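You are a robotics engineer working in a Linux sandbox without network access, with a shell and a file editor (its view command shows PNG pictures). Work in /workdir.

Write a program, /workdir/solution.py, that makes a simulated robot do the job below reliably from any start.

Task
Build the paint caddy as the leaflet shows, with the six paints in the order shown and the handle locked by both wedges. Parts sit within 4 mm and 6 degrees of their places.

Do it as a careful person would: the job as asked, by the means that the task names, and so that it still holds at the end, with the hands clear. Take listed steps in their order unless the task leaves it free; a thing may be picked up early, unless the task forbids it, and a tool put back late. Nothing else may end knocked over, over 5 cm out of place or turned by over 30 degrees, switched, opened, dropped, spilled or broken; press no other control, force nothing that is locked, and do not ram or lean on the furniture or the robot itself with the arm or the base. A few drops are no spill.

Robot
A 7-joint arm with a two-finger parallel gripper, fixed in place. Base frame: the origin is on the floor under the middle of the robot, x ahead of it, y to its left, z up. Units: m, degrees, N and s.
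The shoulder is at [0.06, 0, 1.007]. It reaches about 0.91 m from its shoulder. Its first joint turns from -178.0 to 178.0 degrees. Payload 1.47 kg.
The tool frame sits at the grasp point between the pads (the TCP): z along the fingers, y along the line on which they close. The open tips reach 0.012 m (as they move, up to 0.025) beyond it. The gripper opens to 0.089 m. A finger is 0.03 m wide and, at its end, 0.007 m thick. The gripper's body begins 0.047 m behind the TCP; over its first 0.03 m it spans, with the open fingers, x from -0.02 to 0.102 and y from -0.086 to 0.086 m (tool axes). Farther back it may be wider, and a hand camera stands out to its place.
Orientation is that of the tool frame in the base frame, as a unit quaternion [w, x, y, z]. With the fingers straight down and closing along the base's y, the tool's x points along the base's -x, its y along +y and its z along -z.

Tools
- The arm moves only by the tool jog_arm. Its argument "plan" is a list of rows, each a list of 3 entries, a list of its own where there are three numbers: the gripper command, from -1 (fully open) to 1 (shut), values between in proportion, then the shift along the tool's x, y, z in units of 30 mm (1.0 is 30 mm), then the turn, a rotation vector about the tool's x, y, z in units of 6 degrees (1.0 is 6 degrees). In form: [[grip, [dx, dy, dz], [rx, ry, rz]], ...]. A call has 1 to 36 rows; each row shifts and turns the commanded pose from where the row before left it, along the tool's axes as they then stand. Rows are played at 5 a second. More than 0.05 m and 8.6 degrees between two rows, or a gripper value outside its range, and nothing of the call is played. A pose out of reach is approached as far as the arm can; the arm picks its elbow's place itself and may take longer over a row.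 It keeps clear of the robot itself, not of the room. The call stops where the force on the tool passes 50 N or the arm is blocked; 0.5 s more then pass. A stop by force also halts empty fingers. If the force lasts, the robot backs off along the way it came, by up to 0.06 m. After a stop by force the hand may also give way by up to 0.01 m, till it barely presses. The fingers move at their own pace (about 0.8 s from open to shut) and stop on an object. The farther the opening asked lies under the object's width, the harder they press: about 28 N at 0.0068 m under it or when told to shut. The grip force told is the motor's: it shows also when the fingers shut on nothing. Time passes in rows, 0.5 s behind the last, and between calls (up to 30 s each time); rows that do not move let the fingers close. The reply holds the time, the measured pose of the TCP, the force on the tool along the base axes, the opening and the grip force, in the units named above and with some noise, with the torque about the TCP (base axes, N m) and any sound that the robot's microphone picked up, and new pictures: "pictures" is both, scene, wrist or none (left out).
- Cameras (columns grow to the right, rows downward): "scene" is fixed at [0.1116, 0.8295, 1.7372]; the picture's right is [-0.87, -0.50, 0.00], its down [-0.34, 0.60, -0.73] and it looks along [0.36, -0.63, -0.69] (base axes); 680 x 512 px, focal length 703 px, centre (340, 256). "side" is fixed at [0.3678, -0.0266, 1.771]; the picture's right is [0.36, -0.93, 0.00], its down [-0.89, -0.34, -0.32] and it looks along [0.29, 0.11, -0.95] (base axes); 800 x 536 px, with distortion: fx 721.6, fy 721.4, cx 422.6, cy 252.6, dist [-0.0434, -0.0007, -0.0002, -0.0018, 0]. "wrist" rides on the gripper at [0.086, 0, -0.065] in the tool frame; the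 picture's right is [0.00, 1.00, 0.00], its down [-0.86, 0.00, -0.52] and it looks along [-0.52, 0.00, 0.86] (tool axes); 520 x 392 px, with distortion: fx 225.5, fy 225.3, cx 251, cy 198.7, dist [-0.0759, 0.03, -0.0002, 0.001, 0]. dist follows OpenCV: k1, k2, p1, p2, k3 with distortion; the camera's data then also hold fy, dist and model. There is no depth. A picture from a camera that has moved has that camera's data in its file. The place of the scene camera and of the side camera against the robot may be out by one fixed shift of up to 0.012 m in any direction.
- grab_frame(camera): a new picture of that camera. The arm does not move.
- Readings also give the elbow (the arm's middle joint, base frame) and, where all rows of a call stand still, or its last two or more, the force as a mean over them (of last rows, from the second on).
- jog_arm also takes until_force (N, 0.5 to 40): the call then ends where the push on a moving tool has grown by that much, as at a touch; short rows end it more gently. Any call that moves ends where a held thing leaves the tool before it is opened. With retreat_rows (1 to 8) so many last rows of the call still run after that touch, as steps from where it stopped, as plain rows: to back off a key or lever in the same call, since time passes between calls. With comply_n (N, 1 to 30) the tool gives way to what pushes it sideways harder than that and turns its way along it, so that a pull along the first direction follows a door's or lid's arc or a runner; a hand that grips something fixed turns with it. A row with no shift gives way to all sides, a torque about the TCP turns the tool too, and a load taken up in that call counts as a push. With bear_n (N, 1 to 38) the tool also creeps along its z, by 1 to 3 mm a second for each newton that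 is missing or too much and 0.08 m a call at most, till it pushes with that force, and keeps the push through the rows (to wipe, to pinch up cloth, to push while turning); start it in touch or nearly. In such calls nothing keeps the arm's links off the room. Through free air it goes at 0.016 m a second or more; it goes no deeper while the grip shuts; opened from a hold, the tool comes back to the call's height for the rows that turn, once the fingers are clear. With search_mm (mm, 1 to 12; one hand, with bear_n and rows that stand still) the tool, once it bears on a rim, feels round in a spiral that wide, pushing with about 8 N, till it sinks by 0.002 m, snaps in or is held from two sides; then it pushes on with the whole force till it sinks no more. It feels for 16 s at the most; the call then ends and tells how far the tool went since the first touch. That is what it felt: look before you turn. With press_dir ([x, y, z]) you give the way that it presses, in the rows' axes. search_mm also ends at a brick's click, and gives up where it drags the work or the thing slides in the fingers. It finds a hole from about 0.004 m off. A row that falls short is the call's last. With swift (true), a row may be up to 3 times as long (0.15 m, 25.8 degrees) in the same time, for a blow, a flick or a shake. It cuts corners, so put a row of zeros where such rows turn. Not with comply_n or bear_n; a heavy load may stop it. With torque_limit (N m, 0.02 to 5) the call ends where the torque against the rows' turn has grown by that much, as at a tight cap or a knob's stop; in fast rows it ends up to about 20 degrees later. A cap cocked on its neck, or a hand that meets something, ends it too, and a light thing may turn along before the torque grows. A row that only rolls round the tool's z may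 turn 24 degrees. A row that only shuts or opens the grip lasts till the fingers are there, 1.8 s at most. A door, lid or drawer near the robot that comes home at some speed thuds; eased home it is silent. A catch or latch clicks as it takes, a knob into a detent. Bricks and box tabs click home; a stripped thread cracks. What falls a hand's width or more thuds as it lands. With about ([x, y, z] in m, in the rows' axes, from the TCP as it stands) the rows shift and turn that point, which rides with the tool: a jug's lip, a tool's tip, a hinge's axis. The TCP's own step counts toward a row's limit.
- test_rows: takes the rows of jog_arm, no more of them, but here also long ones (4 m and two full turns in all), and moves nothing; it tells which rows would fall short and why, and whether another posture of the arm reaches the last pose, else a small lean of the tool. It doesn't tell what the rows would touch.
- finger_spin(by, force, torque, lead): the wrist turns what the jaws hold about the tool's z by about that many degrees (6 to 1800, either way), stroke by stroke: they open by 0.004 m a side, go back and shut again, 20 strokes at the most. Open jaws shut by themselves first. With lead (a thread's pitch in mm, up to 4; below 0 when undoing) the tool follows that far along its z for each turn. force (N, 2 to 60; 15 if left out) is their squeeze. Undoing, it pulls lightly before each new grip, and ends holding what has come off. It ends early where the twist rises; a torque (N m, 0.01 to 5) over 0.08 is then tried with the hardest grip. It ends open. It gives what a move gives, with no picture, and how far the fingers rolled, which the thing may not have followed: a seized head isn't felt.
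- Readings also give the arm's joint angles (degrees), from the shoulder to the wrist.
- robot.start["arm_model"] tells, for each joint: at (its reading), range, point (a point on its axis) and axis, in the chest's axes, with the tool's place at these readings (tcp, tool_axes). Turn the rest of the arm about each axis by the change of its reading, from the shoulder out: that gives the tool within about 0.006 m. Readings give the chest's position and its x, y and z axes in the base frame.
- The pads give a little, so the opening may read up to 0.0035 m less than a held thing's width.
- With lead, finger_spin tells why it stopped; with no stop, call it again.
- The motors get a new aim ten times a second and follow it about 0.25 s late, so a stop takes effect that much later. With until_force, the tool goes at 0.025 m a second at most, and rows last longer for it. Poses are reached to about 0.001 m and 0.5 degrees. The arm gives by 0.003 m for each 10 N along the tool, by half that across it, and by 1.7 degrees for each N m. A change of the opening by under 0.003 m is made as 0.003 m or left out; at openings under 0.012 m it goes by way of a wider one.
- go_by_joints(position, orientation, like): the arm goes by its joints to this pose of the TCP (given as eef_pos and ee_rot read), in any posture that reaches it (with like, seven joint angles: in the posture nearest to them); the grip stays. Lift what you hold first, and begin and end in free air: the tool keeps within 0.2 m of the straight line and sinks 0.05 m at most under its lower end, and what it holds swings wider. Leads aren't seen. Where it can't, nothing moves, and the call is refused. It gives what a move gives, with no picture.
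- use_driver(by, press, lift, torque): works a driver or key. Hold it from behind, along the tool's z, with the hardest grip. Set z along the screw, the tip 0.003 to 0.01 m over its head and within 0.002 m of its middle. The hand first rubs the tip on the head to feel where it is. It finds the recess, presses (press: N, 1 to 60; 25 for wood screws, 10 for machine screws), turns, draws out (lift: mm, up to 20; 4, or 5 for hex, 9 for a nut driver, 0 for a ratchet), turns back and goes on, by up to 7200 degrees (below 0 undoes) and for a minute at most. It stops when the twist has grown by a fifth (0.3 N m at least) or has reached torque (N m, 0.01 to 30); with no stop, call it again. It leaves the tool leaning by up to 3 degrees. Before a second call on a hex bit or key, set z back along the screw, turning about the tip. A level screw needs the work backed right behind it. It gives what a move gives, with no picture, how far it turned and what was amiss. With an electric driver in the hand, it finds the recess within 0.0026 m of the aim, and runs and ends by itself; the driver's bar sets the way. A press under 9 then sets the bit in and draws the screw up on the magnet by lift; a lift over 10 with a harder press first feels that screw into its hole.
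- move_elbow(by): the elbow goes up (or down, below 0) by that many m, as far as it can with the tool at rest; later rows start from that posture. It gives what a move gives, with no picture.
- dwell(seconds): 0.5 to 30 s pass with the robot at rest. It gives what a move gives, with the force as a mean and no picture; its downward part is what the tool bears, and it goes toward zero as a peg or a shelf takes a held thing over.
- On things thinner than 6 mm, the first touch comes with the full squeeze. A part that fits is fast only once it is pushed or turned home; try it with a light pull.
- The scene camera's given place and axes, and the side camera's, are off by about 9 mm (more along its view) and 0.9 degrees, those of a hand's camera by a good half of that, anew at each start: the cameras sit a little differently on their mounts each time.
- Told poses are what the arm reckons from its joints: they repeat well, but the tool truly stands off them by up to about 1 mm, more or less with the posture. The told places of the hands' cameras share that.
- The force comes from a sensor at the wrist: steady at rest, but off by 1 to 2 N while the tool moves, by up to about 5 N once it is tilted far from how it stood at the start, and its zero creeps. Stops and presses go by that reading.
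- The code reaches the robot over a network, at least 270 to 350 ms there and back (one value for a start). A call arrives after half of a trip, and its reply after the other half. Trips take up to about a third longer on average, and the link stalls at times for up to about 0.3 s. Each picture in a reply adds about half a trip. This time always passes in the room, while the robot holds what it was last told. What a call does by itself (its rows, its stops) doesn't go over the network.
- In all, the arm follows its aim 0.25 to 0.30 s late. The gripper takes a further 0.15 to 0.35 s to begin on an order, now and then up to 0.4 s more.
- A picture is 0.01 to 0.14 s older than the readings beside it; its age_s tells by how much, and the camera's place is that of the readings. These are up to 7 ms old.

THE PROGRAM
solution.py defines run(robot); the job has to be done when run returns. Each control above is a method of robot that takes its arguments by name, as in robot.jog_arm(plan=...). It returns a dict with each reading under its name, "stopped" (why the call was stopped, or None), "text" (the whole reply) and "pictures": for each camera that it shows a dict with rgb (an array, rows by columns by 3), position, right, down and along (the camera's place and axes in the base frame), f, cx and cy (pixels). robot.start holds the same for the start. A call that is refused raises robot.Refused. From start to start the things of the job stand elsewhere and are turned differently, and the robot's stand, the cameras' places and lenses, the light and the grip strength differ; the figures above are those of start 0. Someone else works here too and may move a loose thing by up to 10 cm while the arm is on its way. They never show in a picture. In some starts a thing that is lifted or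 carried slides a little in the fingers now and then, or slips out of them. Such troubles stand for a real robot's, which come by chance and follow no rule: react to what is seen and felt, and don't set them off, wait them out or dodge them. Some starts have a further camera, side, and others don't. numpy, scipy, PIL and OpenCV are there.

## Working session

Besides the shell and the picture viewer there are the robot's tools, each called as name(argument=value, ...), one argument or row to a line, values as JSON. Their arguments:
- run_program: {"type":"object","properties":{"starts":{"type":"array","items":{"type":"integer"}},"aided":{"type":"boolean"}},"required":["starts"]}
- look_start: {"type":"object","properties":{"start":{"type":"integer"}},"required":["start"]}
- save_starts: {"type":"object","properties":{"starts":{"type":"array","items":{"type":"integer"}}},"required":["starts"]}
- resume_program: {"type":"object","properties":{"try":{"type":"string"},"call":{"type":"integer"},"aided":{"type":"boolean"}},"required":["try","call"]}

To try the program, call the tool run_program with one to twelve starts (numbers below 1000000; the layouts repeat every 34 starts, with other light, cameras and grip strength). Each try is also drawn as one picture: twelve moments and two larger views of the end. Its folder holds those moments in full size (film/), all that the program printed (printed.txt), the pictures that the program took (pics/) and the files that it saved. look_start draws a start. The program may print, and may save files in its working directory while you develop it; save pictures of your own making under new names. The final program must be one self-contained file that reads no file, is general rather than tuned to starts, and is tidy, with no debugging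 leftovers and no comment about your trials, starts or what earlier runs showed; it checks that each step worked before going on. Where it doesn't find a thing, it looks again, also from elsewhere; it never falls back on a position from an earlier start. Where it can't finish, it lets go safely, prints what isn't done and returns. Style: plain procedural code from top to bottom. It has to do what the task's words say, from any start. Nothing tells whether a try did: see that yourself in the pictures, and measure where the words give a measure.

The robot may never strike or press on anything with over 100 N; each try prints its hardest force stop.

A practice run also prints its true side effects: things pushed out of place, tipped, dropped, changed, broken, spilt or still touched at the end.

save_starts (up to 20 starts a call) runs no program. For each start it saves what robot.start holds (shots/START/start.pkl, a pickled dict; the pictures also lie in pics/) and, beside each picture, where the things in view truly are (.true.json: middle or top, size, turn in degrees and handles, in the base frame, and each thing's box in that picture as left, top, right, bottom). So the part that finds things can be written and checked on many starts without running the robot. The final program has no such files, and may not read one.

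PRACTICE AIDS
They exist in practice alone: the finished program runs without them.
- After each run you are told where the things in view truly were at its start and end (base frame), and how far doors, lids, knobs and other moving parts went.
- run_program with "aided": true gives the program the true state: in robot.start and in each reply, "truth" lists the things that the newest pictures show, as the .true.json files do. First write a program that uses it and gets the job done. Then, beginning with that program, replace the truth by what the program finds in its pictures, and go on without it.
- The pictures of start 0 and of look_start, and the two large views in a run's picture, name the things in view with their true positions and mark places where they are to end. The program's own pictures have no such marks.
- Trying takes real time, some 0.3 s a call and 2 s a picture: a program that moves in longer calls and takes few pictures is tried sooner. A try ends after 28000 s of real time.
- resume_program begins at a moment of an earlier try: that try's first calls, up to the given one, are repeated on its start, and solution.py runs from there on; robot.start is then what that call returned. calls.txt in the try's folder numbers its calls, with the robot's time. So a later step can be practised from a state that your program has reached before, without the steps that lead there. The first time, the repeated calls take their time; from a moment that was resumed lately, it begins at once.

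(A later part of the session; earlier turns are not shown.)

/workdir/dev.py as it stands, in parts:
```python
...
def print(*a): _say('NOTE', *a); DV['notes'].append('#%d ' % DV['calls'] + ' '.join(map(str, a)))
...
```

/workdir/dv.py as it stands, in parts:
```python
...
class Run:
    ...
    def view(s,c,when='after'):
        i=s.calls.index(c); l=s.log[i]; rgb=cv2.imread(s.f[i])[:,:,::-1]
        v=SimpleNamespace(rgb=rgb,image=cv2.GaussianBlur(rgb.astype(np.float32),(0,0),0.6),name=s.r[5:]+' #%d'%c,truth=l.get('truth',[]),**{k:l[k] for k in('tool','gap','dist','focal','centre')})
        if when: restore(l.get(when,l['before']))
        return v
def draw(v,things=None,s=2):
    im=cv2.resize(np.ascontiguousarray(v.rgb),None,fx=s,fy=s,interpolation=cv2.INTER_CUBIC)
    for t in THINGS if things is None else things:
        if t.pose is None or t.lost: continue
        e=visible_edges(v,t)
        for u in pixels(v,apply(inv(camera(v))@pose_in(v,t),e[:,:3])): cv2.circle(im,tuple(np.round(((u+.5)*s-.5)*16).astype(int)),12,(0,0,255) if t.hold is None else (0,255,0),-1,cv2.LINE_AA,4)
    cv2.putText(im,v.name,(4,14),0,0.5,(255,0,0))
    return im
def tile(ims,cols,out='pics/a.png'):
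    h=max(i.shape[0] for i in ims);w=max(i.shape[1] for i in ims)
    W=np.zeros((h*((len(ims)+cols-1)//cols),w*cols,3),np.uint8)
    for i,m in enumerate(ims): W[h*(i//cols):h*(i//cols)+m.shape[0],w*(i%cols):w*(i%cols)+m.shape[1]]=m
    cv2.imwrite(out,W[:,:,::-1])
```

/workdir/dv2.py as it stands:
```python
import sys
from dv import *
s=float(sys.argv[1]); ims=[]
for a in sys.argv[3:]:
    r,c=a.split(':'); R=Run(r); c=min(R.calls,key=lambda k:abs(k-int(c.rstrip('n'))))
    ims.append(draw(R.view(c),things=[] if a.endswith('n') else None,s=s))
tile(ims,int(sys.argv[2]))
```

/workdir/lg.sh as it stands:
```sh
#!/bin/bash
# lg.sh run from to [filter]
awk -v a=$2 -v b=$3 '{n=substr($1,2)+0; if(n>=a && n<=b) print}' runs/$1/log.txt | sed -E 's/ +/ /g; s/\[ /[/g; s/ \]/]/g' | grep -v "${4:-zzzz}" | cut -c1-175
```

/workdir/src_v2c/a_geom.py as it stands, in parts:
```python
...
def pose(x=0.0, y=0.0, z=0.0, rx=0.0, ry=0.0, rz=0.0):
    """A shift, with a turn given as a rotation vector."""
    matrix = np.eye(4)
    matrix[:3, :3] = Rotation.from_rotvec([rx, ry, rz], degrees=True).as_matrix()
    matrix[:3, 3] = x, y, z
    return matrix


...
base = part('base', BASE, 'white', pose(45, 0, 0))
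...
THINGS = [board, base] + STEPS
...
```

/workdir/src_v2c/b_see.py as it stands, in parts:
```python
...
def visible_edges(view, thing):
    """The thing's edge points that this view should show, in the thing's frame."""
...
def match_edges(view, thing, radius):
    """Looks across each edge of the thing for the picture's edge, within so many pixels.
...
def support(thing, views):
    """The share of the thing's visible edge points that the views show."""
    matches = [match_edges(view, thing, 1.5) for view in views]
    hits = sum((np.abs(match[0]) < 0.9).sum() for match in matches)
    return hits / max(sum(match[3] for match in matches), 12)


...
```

```bash
cd /workdir && python dv2.py 1 3 029_start11:184 029_start20:273 029_start33:169 029_start17:187 029_start6:262 029_start20:607; cat > t22.py <<'EOF'
from dv import *
import sys
for a in sys.argv[1:]:
    r,c,n=a.split(':'); R=Run(r); v=R.view(int(c)); t=[t for t in THINGS if t.name.startswith(n)][0]; t.lost=False
    print(a,len(visible_edges(v,t)),'%.2f'%support(t,[v]))
EOF
python t22.py 029_start11:184:green 029_start20:273:back 029_start33:169:deck 029_start17:187:deck 029_start6:262:div; sed -n 1,60p dv.py
```

```text
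029_start11:184:green 30 0.23
029_start20:273:back 94 0.33
029_start33:169:deck 145 0.25
029_start17:187:deck 194 0.20
029_start6:262:div 88 0.05
import pickle,sys,glob,time
exec(''.join(open(f).read() for f in sorted(glob.glob('src/*.py'))))
np.set_printoptions(precision=2,suppress=True,linewidth=170)
def restore(b):
    s=pickle.loads(b)
    if 'arm' in s: vars(arm).update(s['arm'])
    else: arm.lens=s['lens']; arm.aim=arm.tool=s['aim']; arm.shoulder=np.array([60,0,1007.]); arm.gap=30
    arm.held=None
    for t in THINGS:
        vars(t).update({k:v for k,v in s['things'][t.name].items() if k not in('seat','rack')})
        if t.hold is not None: arm.held=t
class Run:
    def __init__(s,r):
        s.r='runs/'+r; s.log=pickle.load(open(s.r+'/log.pkl','rb')); s.f=sorted(glob.glob(s.r+'/pics/*wrist.png'),key=lambda f:int(f.split('/')[-1].split('_')[0]))
        s.f=s.f[-len(s.log):]; s.calls=[l['call'] for l in s.log]
    def view(s,c,when='after'):
        i=s.calls.index(c); l=s.log[i]; rgb=cv2.imread(s.f[i])[:,:,::-1]
        v=SimpleNamespace(rgb=rgb,image=cv2.GaussianBlur(rgb.astype(np.float32),(0,0),0.6),name=s.r[5:]+' #%d'%c,truth=l.get('truth',[]),**{k:l[k] for k in('tool','gap','dist','focal','centre')})
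        if when: restore(l.get(when,l['before']))
        return v
def draw(v,things=None,s=2):
    im=cv2.resize(np.ascontiguousarray(v.rgb),None,fx=s,fy=s,interpolation=cv2.INTER_CUBIC)
    for t in THINGS if things is None else things:
        if t.pose is None or t.lost: continue
        e=visible_edges(v,t)
        for u in pixels(v,apply(inv(camera(v))@pose_in(v,t),e[:,:3])): cv2.circle(im,tuple(np.round(((u+.5)*s-.5)*16).astype(int)),12,(0,0,255) if t.hold is None else (0,255,0),-1,cv2.LINE_AA,4)
    cv2.putText(im,v.name,(4,14),0,0.5,(255,0,0))
    return im
def tile(ims,cols,out='pics/a.png'):
    h=max(i.shape[0] for i in ims);w=max(i.shape[1] for i in ims)
    W=np.zeros((h*((len(ims)+cols-1)//cols),w*cols,3),np.uint8)
    for i,m in enumerate(ims): W[h*(i//cols):h*(i//cols)+m.shape[0],w*(i%cols):w*(i%cols)+m.shape[1]]=m
    cv2.imwrite(out,W[:,:,::-1])
```

View /workdir/pics/a.png

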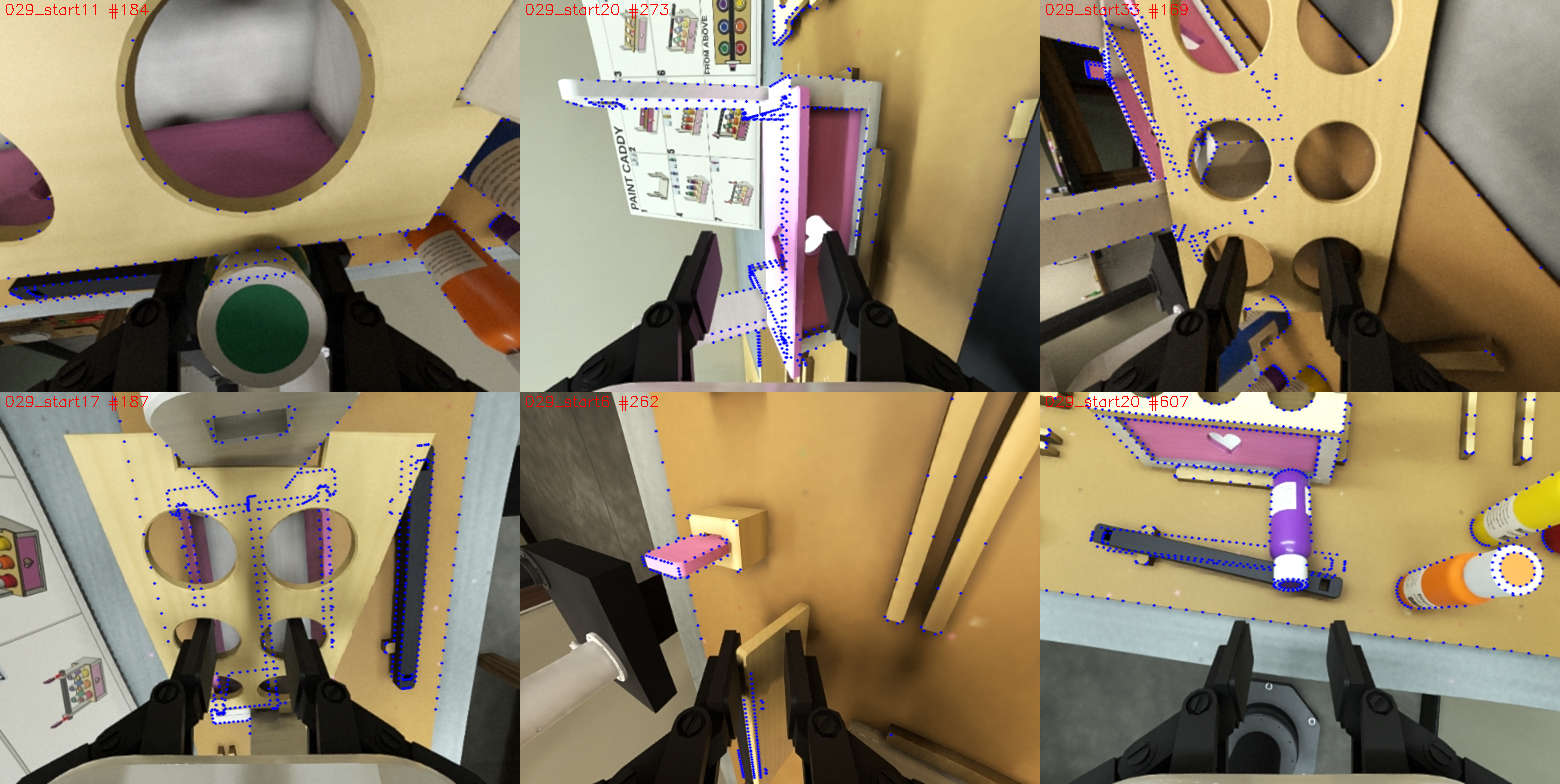

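```bash
cd /workdir && ./lg.sh 029_start21 503 680 "fit base\|fit deck\|fit left\|HELD\|ROUTE\|--- step\|hold \|move ok" | cut -c1-150 | head -60; ./lg.sh 029_start33 530 600 "fit base\|fit deck\|fit left\|HELD\|ROUTE\|--- step\|hold \|move ok" | cut -c1-130 | head -30
```

```text
#503 t1247 SOUND thud
#503 t1247 NOTE left wedge: injected drop
#506 t1252 truth handle wedge [-22.16 149.75 3.93] -96.0 90
#516 t1270 fit work board [-0.11 0.11 0.04 -0. -0. -0.01] sup 0.96 [-46.3 0.83 -0.05 -0. -0. -0.28]
#516 t1270 fit handle [0.16 0. 0.01 0. 0. 0.07] sup 0.76 [0.36 0.42 150.09 0. -0. 0.08]
#516 t1270 fit handle [0. -0.18 0.03 0. 0. 0.01] sup 0.75 [0.36 0.24 150.12 0. -0. 0.08]
#516 t1270 SPOT left wedge True 8s sup 0.79
#516 t1270 SETTLED mid [-21.7 150.43 3.31] rot [-91.56 -6.03 -6.45] slant 92 height None
#516 t1270 TAKE left wedge tool [-0. -25.79 42.82 -80.18 -80.18 -61.52] w 22 31 slack 0.0 att [-16.76 -7.7 88.87]
#522 t1293 move STOP [-22.78 166.73 29.36 -13.09 10.33 88.44] err [0.35 0.04 -0. 0.1 -0.06 0.13] F [0.2, -0.4, 0.9] [0.05, 0.07, -0.03]
#522 t1293 NOTE left wedge: the hand does not get round it
#537 t1321 fit work board [0.1 -0.08 0.01 -0. -0. 0.01] sup 0.97 [-45.96 0.98 0.09 -0. -0. -0.15]
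#537 t1321 fit handle [-0.13 0. 0.07 0. 0. -0.05] sup 0.78 [0.23 0.24 150.22 0. -0. 0.03]
#537 t1321 fit handle [-0.01 -0.12 -0. 0. 0. -0.03] sup 0.78 [0.23 0.12 150.22 0. -0. 0.]
#537 t1321 SPOT left wedge True 9s sup 0.82
#537 t1321 SETTLED mid [-22.65 150.58 3.63] rot [-13.97 -120.22 -122.46] slant 89 height None
#537 t1321 NOTE left wedge: there is no way to stand it up
#550 t1355 fit work board [-0.07 -0.07 0.01 -0. -0. 0.] sup 0.97 [-46.14 1.02 0.16 -0. -0. -0.18]
#550 t1355 fit handle [0.16 0. 0.02 -0. 0. 0.04] sup 0.77 [0.39 0.12 150.04 0. -0. 0.05]
#550 t1355 fit handle [0.01 0.13 0.01 -0. 0. 0.03] sup 0.75 [0.4 0.25 150.05 0. -0. 0.08]
#550 t1355 SPOT left wedge True 10s sup 0.84
#550 t1355 SETTLED mid [-21.81 150.56 3.28] rot [-90.63 -6.11 -7.02] slant 91 height None
#550 t1355 TAKE left wedge tool [-0. -27.09 42.82 -80.18 -80.18 -61.52] w 22 31 slack 0.0 att [-15.87 -8.03 88.5]
#559 t1382 shut 21.8 28.3 [0.3, 0.1, 0.2]
#560 t1384 PUT left wedge [-75.85 85.25 3.02 -90. 0.11 -0.11] att [-14.79 -0.01 90.04]
#562 t1393 move STOP [-75.43 84.77 2.31 -90.09 0.21 -0.09] err [-0.43 0.49 0.06 0.09 -0.09 0.03] F [0.2, 0.0, 0.4] [-0.03, 0.03, -0.03]
#569 t1407 truth handle wedge [-75.4 111.47 3.97] -142.0 90
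#579 t1426 fit work board [-0.02 0.05 0.01 -0. -0. -0.01] sup 0.98 [-46.08 1.23 0.03 -0. -0. -0.15]
#579 t1426 fit handle [0.1 -0. -0.07 -0. -0. -0.06] sup 0.74 [0.5 0.25 149.97 -0. 0. 0.02]
#579 t1426 fit handle [0.01 0.23 -0.03 -0. -0. -0.02] sup 0.74 [0.51 0.48 149.94 -0. 0. 0.]
#579 t1426 SPOT left wedge True 6s sup 0.78
#579 t1426 SETTLED mid [-75.82 111.35 3.39] rot [-10.48 -122.34 -123.38] slant 90 height None
#579 t1426 TAKE left wedge tool [-0. 27.72 48.26 100.84 100.84 -41.77] w 22 31 slack 0.0 att [-44.67 7.5 -86.7]
#588 t1452 shut 21.8 28.1 [0.6, -0.2, -0.4]
#589 t1455 PUT left wedge [-134.95 291.39 2.05 0. 0. -0.19] att [-44.91 -0.02 90.03]
#592 t1475 fit work board [0.22 0.12 0.04 0. 0. -0.02] sup 0.96 [-45.7 1.21 0.08 0. 0. -0.21]
#595 t1485 move STOP [-134.95 290.56 2.91 -0.24 0.01 -0.02] err [-0.42 -0.07 0.48 -0.11 -0.24 -0.13] F [-0.1, -0.5, 0.6] [0.02, 0.03, -0.04]
#597 t1489 TAKE left wedge tool [-1.31 0. 65.22 179.94 -0. 4.71] w 6 24 slack 0.0 att [-0. -3. 0.01]
#608 t1512 shut 5.9 27.9 [0.8, -0.3, 0.3]
#611 t1532 fit handle [-0.5 0. 0.02 0. -0. 0.06] sup 0.82 [0. 0.48 149.95 -0. -0. 0.06]
#611 t1532 fit handle [-0.1 -0.25 -0.08 0. -0. 0.03] sup 0.83 [-0.1 0.22 149.87 -0. -0. 0.09]
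#613 t1535 fit handle [-0.32 0. -0.05 0. -0. 0.08] sup 0.77 [-0.42 0.22 149.83 -0. -0. 0.17]
#613 t1535 fit handle [-0.07 -0.19 -0.11 0. -0. 0.03] sup 0.81 [-0.48 0.04 149.71 -0. -0. 0.2]
#615 t1543 move STOP [-0.21 99.49 161.64 -0.04 0. 0.12] err [0.61 -0.2 0.03 -0.04 -0. -0.12] F [0.5, -0.6, 0.7] [0.06, 0.08, -0.02]
#617 t1546 fit handle [0.14 -0. -0.15 -0. -0. -0.05] sup 0.77 [-0.35 0.04 149.75 -0. -0. 0.15]
#617 t1546 fit handle [-0.04 -0.12 -0.09 -0. -0. -0.02] sup 0.79 [-0.39 -0.08 149.66 -0. -0. 0.12]
#619 t1553 move STOP [0.22 99.12 161.32 -0.01 0. 0.08] err [0.83 0.09 0.1 -0.01 -0. -0.08] F [0.6, -0.7, 0.6] [0.07, 0.09, -0.02]
#621 t1556 fit handle [0.02 -0. -0.13 -0. -0. -0.03] sup 0.86 [-0.37 -0.08 149.8 -0. -0. 0.09]
#621 t1556 fit handle [-0.04 -0.09 -0.1 -0. -0. -0.01] sup 0.86 [-0.42 -0.18 149.69 -0. -0. 0.08]
#623 t1563 move STOP [1.19 98.66 161.34 -0.01 0. -0.35] err [1.74 -0.26 0.12 -0.03 -0. 0.34] F [0.4, -0.4, 0.4] [0.07, 0.07, -0.03]
#625 t1566 fit handle [0.07 0. -0.12 0. -0. 0.04] sup 0.80 [-0.35 -0.18 149.77 -0. -0. 0.12]
#625 t1566 fit handle [-0.02 0.02 -0.1 0. -0. 0.02] sup 0.79 [-0.37 -0.16 149.67 -0. -0. 0.13]
#627 t1573 move STOP [1.38 99.78 161.4 -0.03 0. -0.35] err [1.99 0.01 0.1 -0.05 -0. 0.35] F [0.5, -0.7, 0.4] [0.1, 0.07, -0.04]
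#629 t1576 fit handle [-0.11 0. -0.09 0. -0. 0.01] sup 0.81 [-0.48 -0.16 149.77 -0. -0. 0.14]
#629 t1576 fit handle [-0.05 -0.13 -0.09 0. -0. 0.] sup 0.81 [-0.53 -0.29 149.68 -0. -0. 0.14]
#631 t1583 move STOP [-0.38 99.09 161.28 -0.03 0. -0.32] err [1.11 -0.11 0.03 -0.04 -0. 0.32] F [0.2, -0.5, 0.3] [0.04, 0.08, -0.03]
#633 t1586 fit handle [0.25 -0. -0.18 -0. -0. -0.16] sup 0.79 [-0.28 -0.29 149.69 -0. -0. -0.02]
#633 t1586 fit handle [-0.02 0.01 -0.1 -0. -0. -0.09] sup 0.86 [-0.3 -0.28 149.59 -0. -0. -0.11]
#635 t1593 move STOP [2.19 98.99 161.27 -0.03 0. -0.48] err [1.62 -0.01 0.03 -0.05 -0. 0.48] F [0.6, -0.8, 0.5] [0.1, 0.08, -0.02]
#637 t1596 fit handle [-0.42 0. 0.02 0. -0. 0.17] sup 0.81 [-0.72 -0.28 149.82 -0. -0. 0.06]
#531 t1421 move STOP [-134.84 290.08 27.03 -0. -0.18 -179.9] err [0.15 0.04 -0.13 0.05 0. -0.15] F [1.2, 0.3, 0.9] [-0.05, 0.15, -
#533 t1423 fit work board [-0.11 0. 0.02 0. -0. 0.03] sup 0.85 [-44.75 -0.56 0.13 0. -0. 0.03]
#535 t1427 move STOP [-134.39 288.54 27. -0. -0.18 -179.94] err [-0.22 -0.1 0.12 0.07 0. -0.11] F [1.3, 0.4, 0.6] [-0.05, 0.14, -0
#537 t1430 fit work board [-0.16 -0.11 0.01 0. -0. -0.02] sup 0.82 [-44.79 -0.67 0.12 0. -0. -0.02]
#539 t1433 move STOP [-134.38 288.9 26.91 -0. -0.18 -179.92] err [0.37 -0.43 -0.24 0.06 0. -0.12] F [1.2, 0.5, 0.9] [-0.07, 0.19, 
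#541 t1436 fit work board [0.6 0.07 0.03 0. -0. 0.03] sup 0.83 [-44.04 -0.49 0.14 0. -0. 0.03]
#543 t1440 move STOP [-135.76 288.77 26.64 -0.57 -0.35 -179.99] err [0.03 -0.45 -0.08 0.19 0.36 -0.12] F [0.9, 0.3, 0.2] [-0.03, 0
#545 t1442 fit work board [-0.28 0.01 0. 0. -0. -0.02] sup 0.82 [-44.92 -0.55 0.11 0. -0. -0.02]
#547 t1446 move STOP [-134.73 290.61 26.91 -0.57 -0.35 -179.97] err [0.39 0.69 -0.19 0.18 0.36 -0.13] F [1.3, 0.5, 0.6] [-0.06, 0.
#549 t1448 fit work board [-0.1 0.02 0. 0. -0. -0.] sup 0.84 [-44.73 -0.54 0.11 0. -0. -0.]
#551 t1452 move STOP [-135.85 288.7 26.51 -0.57 -0.34 -179.97] err [0.11 0.17 -0.11 0.17 0.36 -0.13] F [0.9, 0.2, 0.5] [-0.01, 0.1
#553 t1455 fit work board [-0.16 -0.04 0. 0. -0. -0.01] sup 0.86 [-44.8 -0.6 0.11 0. -0. -0.]
#555 t1459 move STOP [-135.45 290.27 26.82 -0.35 -0.02 -179.87] err [-0.08 0.13 0.08 -0.05 0.22 -0.12] F [1.4, 0.4, 1.1] [-0.01, 0
#557 t1462 fit work board [0.26 -0.07 0.01 0. -0. 0.03] sup 0.81 [-44.37 -0.63 0.12 0. -0. 0.03]
#559 t1466 move STOP [-133.85 288.59 26.81 -0.35 -0.17 -179.95] err [-0.26 -0.05 0.19 0.07 0.22 -0.09] F [1.2, 0.5, 1.2] [-0.08, 0
#561 t1468 fit work board [-0.14 0.17 0.01 0. -0. -0.04] sup 0.85 [-44.78 -0.39 0.12 0. -0. -0.04]
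#563 t1472 move STOP [-134.7 291.26 27.01 -0.35 -0.18 -179.92] err [-0.17 0.52 0.04 0.06 0.22 -0.13] F [1.2, 0.6, 0.7] [-0.06, 0.1
#565 t1475 fit work board [0.12 0.03 0.02 0. -0. 0.04] sup 0.85 [-44.52 -0.53 0.13 0. -0. 0.04]
#567 t1479 move STOP [-134.64 288.19 26.79 -0.35 -0.17 -179.96] err [-0.17 0.26 0.16 0.08 0.22 -0.09] F [1.6, 0.3, 0.9] [-0.02, 0.
#569 t1482 fit work board [-0.25 -0.36 -0.01 -0. -0. -0.04] sup 0.84 [-44.89 -0.92 0.1 -0. -0. -0.04]
#571 t1486 move STOP [-133.26 289.99 26.87 -0.35 -0.18 -179.93] err [-0.19 0.65 0.08 0.06 0.22 -0.12] F [1.2, 0.4, 0.7] [-0.04, 0.
#573 t1488 fit work board [0.13 0.48 0.02 0. -0. 0.03] sup 0.84 [-44.51 -0.08 0.13 0. -0. 0.03]
#575 t1493 move STOP [-136.94 289.04 19.89 -0.57 -0.18 -179.96] err [0.44 -0.29 -0.32 0.08 0.36 -0.09] F [-0.3, 0.4, -0.1] [-0.06,
#576 t1495 NOTE left wedge: it does not go in
#576 t1495 PUT left wedge [-134.64 289.44 2.11 0. -0. 0.] att [-0.01 30.02 0.05]
#579 t1512 fit work board [0.4 -0.18 -0.04 -0. -0. 0.02] sup 0.95 [-44.24 -0.74 0.07 -0. -0. 0.02]
#581 t1517 move STOP [-134.17 289.88 26.95 0.01 0.11 0.42] err [0.53 -0.49 -0.24 -0.2 -0.11 -0.37] F [-0.1, -0.6, 0.2] [0.06, 0.02
#583 t1519 fit work board [-0.04 0.14 -0.05 -0. -0. 0.03] sup 0.96 [-44.68 -0.41 0.06 -0. -0. 0.03]
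#585 t1523 move STOP [-134.51 289.36 27.02 0.1 0.11 0.23] err [0.21 0.14 -0.13 -0.03 -0.11 -0.25] F [0.0, -0.3, 0.5] [0.05, -0.01,
#587 t1525 fit work board [-0.11 0.05 -0.07 -0. -0. -0.04] sup 0.95 [-44.75 -0.51 0.04 -0. -0. -0.04]
```

```bash
cd /workdir && grep "truth caddy handle\|HELD truth" runs/029_start21/log.txt | awk '{n=substr($1,2)+0} n>470' | sed -E 's/ +/ /g' | cut -c1-140 | head -14; grep "HELD truth\|hold " runs/029_start33/log.txt | awk '{n=substr($1,2)+0} n>520 && n<590' | sed -E 's/ +/ /g' | cut -c1-140 | head -10; python dv2.py 1 3 029_start21:508 029_start21:570 029_start21:611 029_start21:617 029_start33:529 029_start33:533
```

```text
#475 t1183 truth caddy handle [ -0.15 0.09 156.9 ] -90.0 0
#486 t1202 HELD truth-est [17.39 0.13 -0.83] yaw -90.0 tilt 0 est [ -0.22 0.01 179.87]
#592 t1475 HELD truth-est [ 0.99 0.31 -0.65] yaw 87.0 tilt 0 est [-0.23 -0.01 -0.04]
#611 t1532 HELD truth-est [-0.92 0.5 -0.69] yaw 90.0 tilt 0 est [ 0.01 -0.02 0.12]
#613 t1535 HELD truth-est [-0.81 -0.05 -0.69] yaw 90.0 tilt 0 est [-0.03 -0.02 0.16]
#617 t1546 HELD truth-est [-0.78 0.03 -1.08] yaw 90.0 tilt 0 est [-0.05 -0.05 0.22]
#621 t1556 HELD truth-est [-0.98 -0.46 -1.64] yaw 90.0 tilt 0 est [-0.03 -0.02 0.19]
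#625 t1566 HELD truth-est [-1.22 0.05 -1.86] yaw 90.0 tilt 0 est [-0.03 -0.03 -0.29]
#629 t1576 HELD truth-est [-0.68 -0.06 -1.24] yaw 90.0 tilt 0 est [-0.05 -0.03 -0.3 ]
#633 t1586 HELD truth-est [-0.92 -0.37 -1.55] yaw 90.0 tilt 0 est [-0.05 -0.02 -0.27]
#637 t1596 HELD truth-est [-1.19 -0.25 -1.06] yaw 89.0 tilt 0 est [-0.05 -0.06 -0.91]
#641 t1606 HELD truth-est [-1.06 -0.54 -1.16] yaw 90.0 tilt 0 est [-0.05 -0.05 -0.21]
#645 t1616 HELD truth-est [-0.33 -0.13 -1.23] yaw 90.0 tilt 0 est [-0.06 -0.06 -0.28]
#649 t1626 HELD truth-est [-0.57 -0.4 -1.25] yaw 90.0 tilt 0 est [-0.07 -0.06 -0.2 ]
#521 t1402 HELD truth-est [-3.14 -0.08 0.61] yaw -90.0 tilt 0 est [ 0.17 -0.07 -179.96]
#521 t1402 hold [ 0.05 0.05 0. -0.01 -0. 0. ] sup 0.48 slid 0.1 turned 0.0 
#525 t1410 HELD truth-est [-2.85 -0.03 0.99] yaw -90.0 tilt 0 est [ 0.16 -0.06 -179.94]
#525 t1410 hold [ 0.1 0.17 0. -0.01 -0. 0.02] sup 0.45 slid 0.3 turned 0.0 
#529 t1416 HELD truth-est [-3.01 -0.59 0.1 ] yaw -90.0 tilt 0 est [ -0.14 0.05 179.98]
#529 t1416 hold [-0.18 0.01 -1.34 0.01 0. 0. ] sup 0.61 slid 1.4 turned 0.0 
#533 t1423 HELD truth-est [-3.69 -0.31 1.94] yaw -90.0 tilt 0 est [ 0.17 -0.04 -179.97]
#533 t1423 hold [0.03 0.01 0. 0. 0. 0.01] sup 0.61 slid 1.4 turned 0.0 
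#537 t1430 HELD truth-est [-3.65 0.28 1.89] yaw -90.0 tilt 0 est [ -0.13 0.03 179.99]
#537 t1430 hold [-0.05 -0.02 -0. 0.01 0. 0. ] sup 0.61 slid 1.4 turned 0.0 
```

View /workdir/pics/a.png

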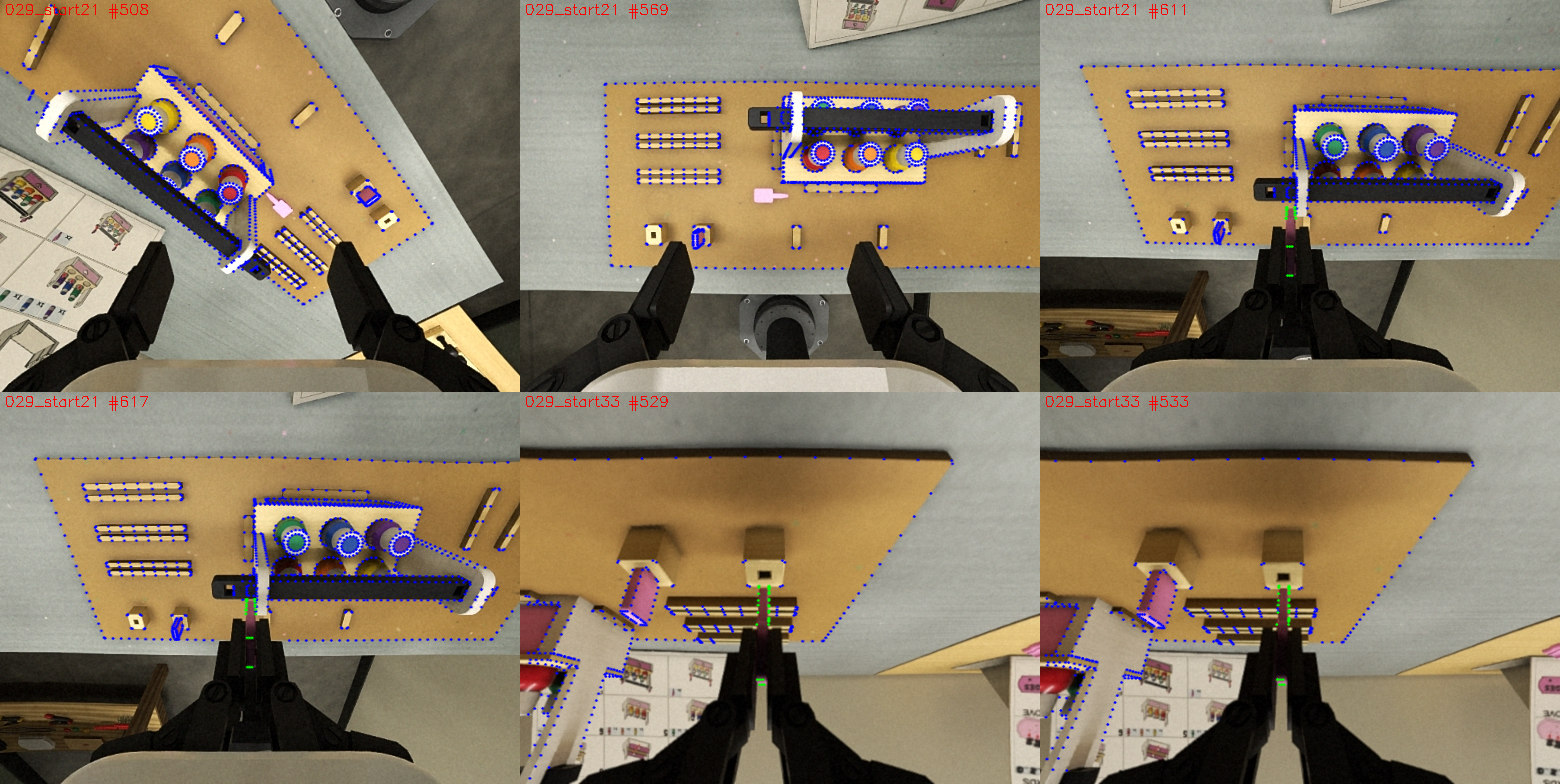

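```bash
cd /workdir && ./lg.sh 029_start21 462 492 "fit base\|fit deck\|ROUTE\|--- step" | cut -c1-160; python dv2.py 1 3 029_start21:475 029_start21:478 029_start21:482 029_start21:486 029_start21:491
```

```text
#462 t1158 fit handle [-0.19 -0. 0.16 -0. 0. 0.06] sup 0.97 [-0.3 91.43 150.09 0. 0. 179.86]
#462 t1158 fit handle [-0. -0. 0.11 -0. 0. -0.] sup 0.97 [-0.3 91.43 150.2 0. 0. 179.86]
#462 t1158 fit handle [-0.19 -0. 0.17 -0. 0. 0.05] sup 0.97 [-0.3 90.73 150.11 0. 0. 179.86]
#462 t1158 fit handle [-0. 0. 0.12 -0. 0. 0.] sup 0.97 [-0.29 90.73 150.23 0. 0. 179.86]
#464 t1161 shut 18.1 28.4 [0.3, -0.4, 0.1]
#465 t1166 move ok [0.07 35.92 150.3 -0.01 0. 179.81] err [0.42 -0.01 0.7 -0. -0. 0.19] F [0.0, -0.1, 0.2] [0.01, 0.02, -0.02]
#466 t1167 HELD truth-est [0.48 0.38 -0.75] yaw -90.0 tilt 0 est [-0.06 0. 179.85]
#466 t1167 hold [0. 0.12 -0. 0. 0. -0.09] sup 0.84 slid 0.1 turned 0.1 
#467 t1169 move ok [-0.44 32.07 150.31 -0. -0. 179.97] err [0.57 -0.46 0.69 -0. 0. 0.03] F [0.1, 0.1, -0.2] [-0.01, 0.03, -0.03]
#468 t1171 move ok [-0.29 22.42 150.63 -0. 0.25 179.97] err [-0.03 -0.3 0.3 -0. -0.16 0.03] F [0.2, 0.1, 0.0] [-0.05, 0.05, -0.02]
#469 t1174 move ok [0.51 2.61 150.33 -0. 0.25 179.97] err [0.17 0.5 0.6 -0. -0.16 0.03] F [0.0, -0.2, -0.1] [0.0, 0.01, -0.02]
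#470 t1175 HELD truth-est [0.69 0. -0.67] yaw -90.0 tilt 0 est [0.05 -0.08 -179.99]
#470 t1175 hold [0. 0.09 -0. 0. 0. -0.04] sup 0.84 slid 0.2 turned 0.1 
#471 t1177 move ok [-0.27 -0.49 150.46 0. -0. 179.91] err [-0.49 -0.31 -0.16 0. 0. 0.09] F [-0.2, -0.3, -0.3] [0.0, -0.01, -0.02]
#475 t1183 truth caddy handle [-0.15 0.09 156.9] -90.0 0
#475 t1183 fit handle [0.07 -0.41 1.36 0.21 0.01 0.02] sup 0.88 [-0.14 0.26 151.37 -0.01 0.33 179.98]
#475 t1183 fit handle [-0.03 0. 0.07 0. 0. 0.03] sup 0.79 [-0.11 0.26 150.08 0. 0. -179.99]
#475 t1183 fit handle [0.01 -0.1 0.07 0. 0. -0.03] sup 0.93 [-0.11 -10.14 150.15 -0. -0. 179.97]
#475 t1183 TAKE handle tool [0. 0. 19. 127.28 -127.28 -0.] w 18 36 slack 0.0 att [-0. 0. 90.31]
#479 t1188 fit handle [0.23 -0. 0.15 0. 0. -0.08] sup 0.79 [-0.34 -10.14 150.15 -0. -0. 179.9]
#479 t1188 fit handle [-0.02 -0.07 0.11 -0. 0. -0.01] sup 0.77 [-0.33 -17.07 150.26 -0. -0. 179.89]
#479 t1188 fit handle [0.23 -0. 0.11 -0. 0. -0.08] sup 0.85 [-0.34 -9.44 150.11 -0. -0. 179.89]
#479 t1188 fit handle [-0. -0.14 0.04 -0. 0. 0.] sup 0.85 [-0.33 -9.29 150.15 -0. -0. 179.89]
#481 t1194 move ok [-0.65 -16.76 169.21 -0.13 -0.13 89.83] err [0.3 -0.32 0.05 -0.17 0. 0.06] F [0.2, -0.2, 0.0] [0.03, 0.04, -0.02]
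#482 t1195 fit handle [-0.14 -0. 0.24 -0. 0. 0.05] sup 0.82 [-0.2 -17.07 150.25 -0. -0. 179.94]
#482 t1195 fit handle [0. -0.21 0.14 -0. 0. -0.01] sup 0.88 [-0.2 -16.86 150.38 -0. -0. 179.93]
#482 t1195 fit handle [-0.17 -0. 0.22 -0. 0. 0.07] sup 0.82 [-0.21 -24.77 150.23 -0. -0. 179.95]
#482 t1195 fit handle [0. -0. 0.16 -0. 0. -0.] sup 0.82 [-0.21 -24.77 150.38 -0. -0. 179.95]
#484 t1198 shut 18.1 27.6 [0.2, 0.0, -0.2]
#485 t1201 move ok [0.01 2.34 150.18 -0.26 0. 179.83] err [-0.16 -0.04 0.82 -0.17 -0. 0.17] F [-0.1, 0.1, 0.3] [-0.03, 0.06, -0.07]
#486 t1202 HELD truth-est [17.39 0.13 -0.83] yaw -90.0 tilt 0 est [-0.22 0.01 179.87]
#486 t1202 hold [0. 0.14 -0. 0. 0. -0.05] sup 0.72 slid 0.1 turned 0.0 
#487 t1204 move ok [-0.19 -0.36 150.2 -0.26 -0. 179.99] err [-0.36 -0.24 0.1 -0.16 0. 0.01] F [0.2, 0.2, 0.0] [-0.05, 0.04, -0.03]
#491 t1210 fit handle [-0.16 -0.05 1.62 -0.16 0. 0.1] sup 0.88 [0.19 0.38 151.53 0. 0.26 -180.]
#491 t1210 fit handle [-0.01 0. 0.1 -0. 0. 0.01] sup 0.88 [0.2 0.38 150. 0. 0. -179.99]
#491 t1210 fit handle [-0. -0.03 0.08 -0. 0. -0.01] sup 0.88 [0.2 0.42 150.09 0. 0. -179.99]
#491 t1210 ===== left wedge
#491 t1210 TAKE left wedge tool [-1.31 0. 65.22 179.94 -0. 4.71] w 6 24 slack 0.0 att [-0. -3. -0.02]
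```

View /workdir/pics/a.png

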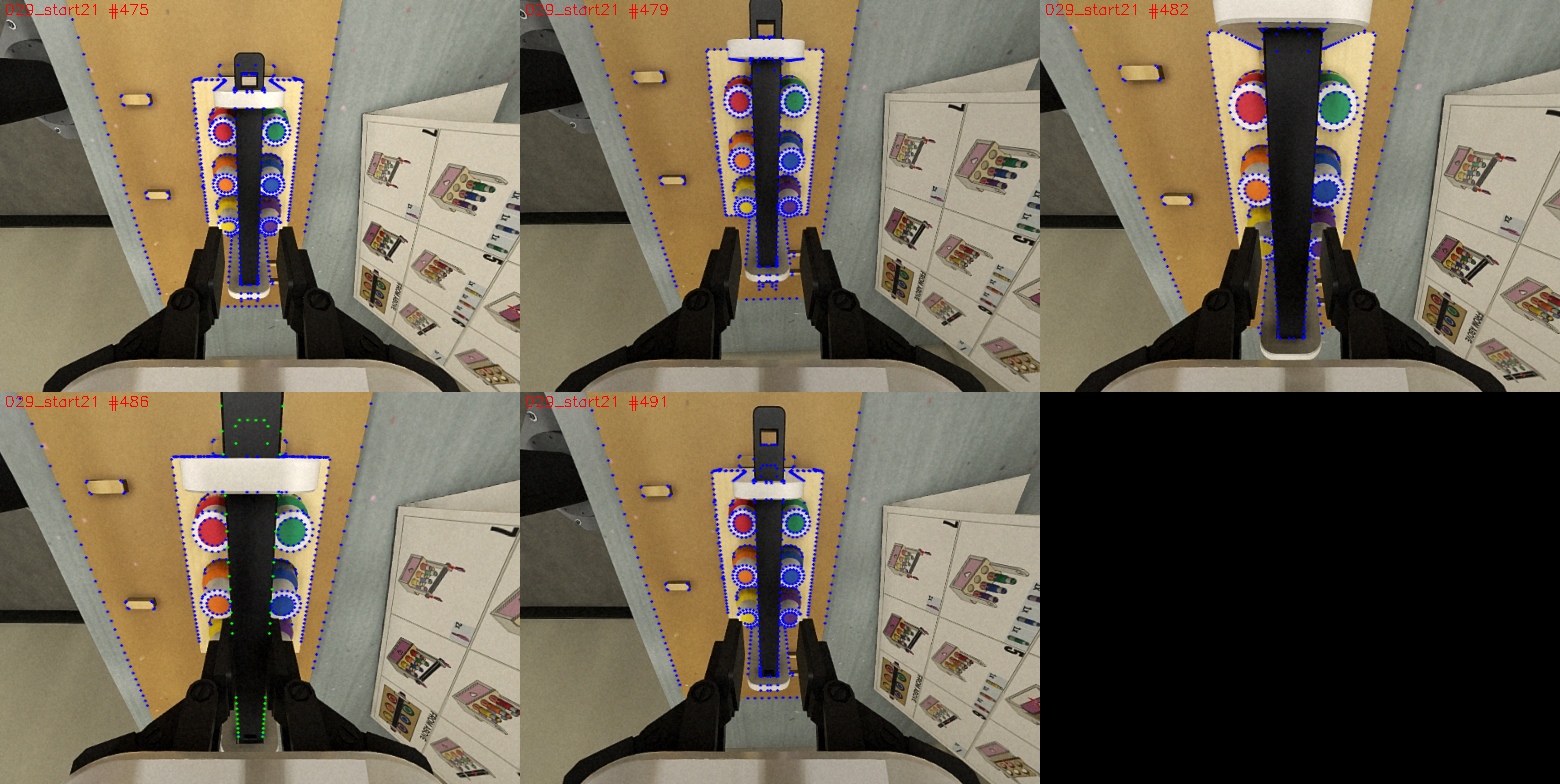

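```bash
cd /workdir && cat > t23.py <<'EOF'
from dv import *
R=Run('029_start21'); v=R.view(475,'before'); thing=handle; thing.lost=False
thing.pose=base.pose@pose(-0.1,0.2,150.1,rz=180); p0=thing.pose
along=np.array([0,1,0])
for step in np.arange(-4,12.1,1):
    thing.pose=p0@pose(y=step)
    miss, by_thing, _, tried = match_edges(v, thing, 2)
    worth = 0.5 + np.abs(by_thing[:, :3] @ along).clip(0, 1.6)
    print(step,tried,len(miss),(np.exp(-miss ** 2) @ worth - tried / 2).round(1),(worth>1).sum())
thing.pose=p0
im=draw(v,[handle],6)[200:800,1200:1800]; tile([im,cv2.resize(np.ascontiguousarray(v.rgb),None,fx=6,fy=6)[200:800,1200:1800]],2); print(v.rgb[56:100:3,249])
EOF
python t23.py
```

```text
-4.0 76 64 -11.2 0
-3.0 76 65 -11.2 0
-2.0 78 72 -8.1 6
-1.0 78 78 4.2 10
0.0 76 76 -0.2 10
1.0 74 71 -7.9 7
2.0 74 65 -10.2 1
3.0 72 62 -10.5 0
4.0 80 62 -14.0 0
5.0 80 68 -11.2 4
6.0 80 66 -6.3 4
7.0 80 64 -14.4 4
8.0 76 62 -10.6 4
9.0 72 70 0.7 12
10.0 72 70 4.1 12
11.0 76 72 3.8 12
12.0 74 70 -3.2 12
[[ 60  59  58]
 [ 58  60  56]
 [ 57  57  54]
 [ 60  59  58]
 [ 54  52  50]
 [ 63  60  58]
 [116 100  72]
 [207 190 160]
 [209 192 160]
 [200 181 152]
 [ 39  31  20]
 [ 42  36  28]
 [255 243 226]
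 [246 238 217]
 [248 241 223]]
```

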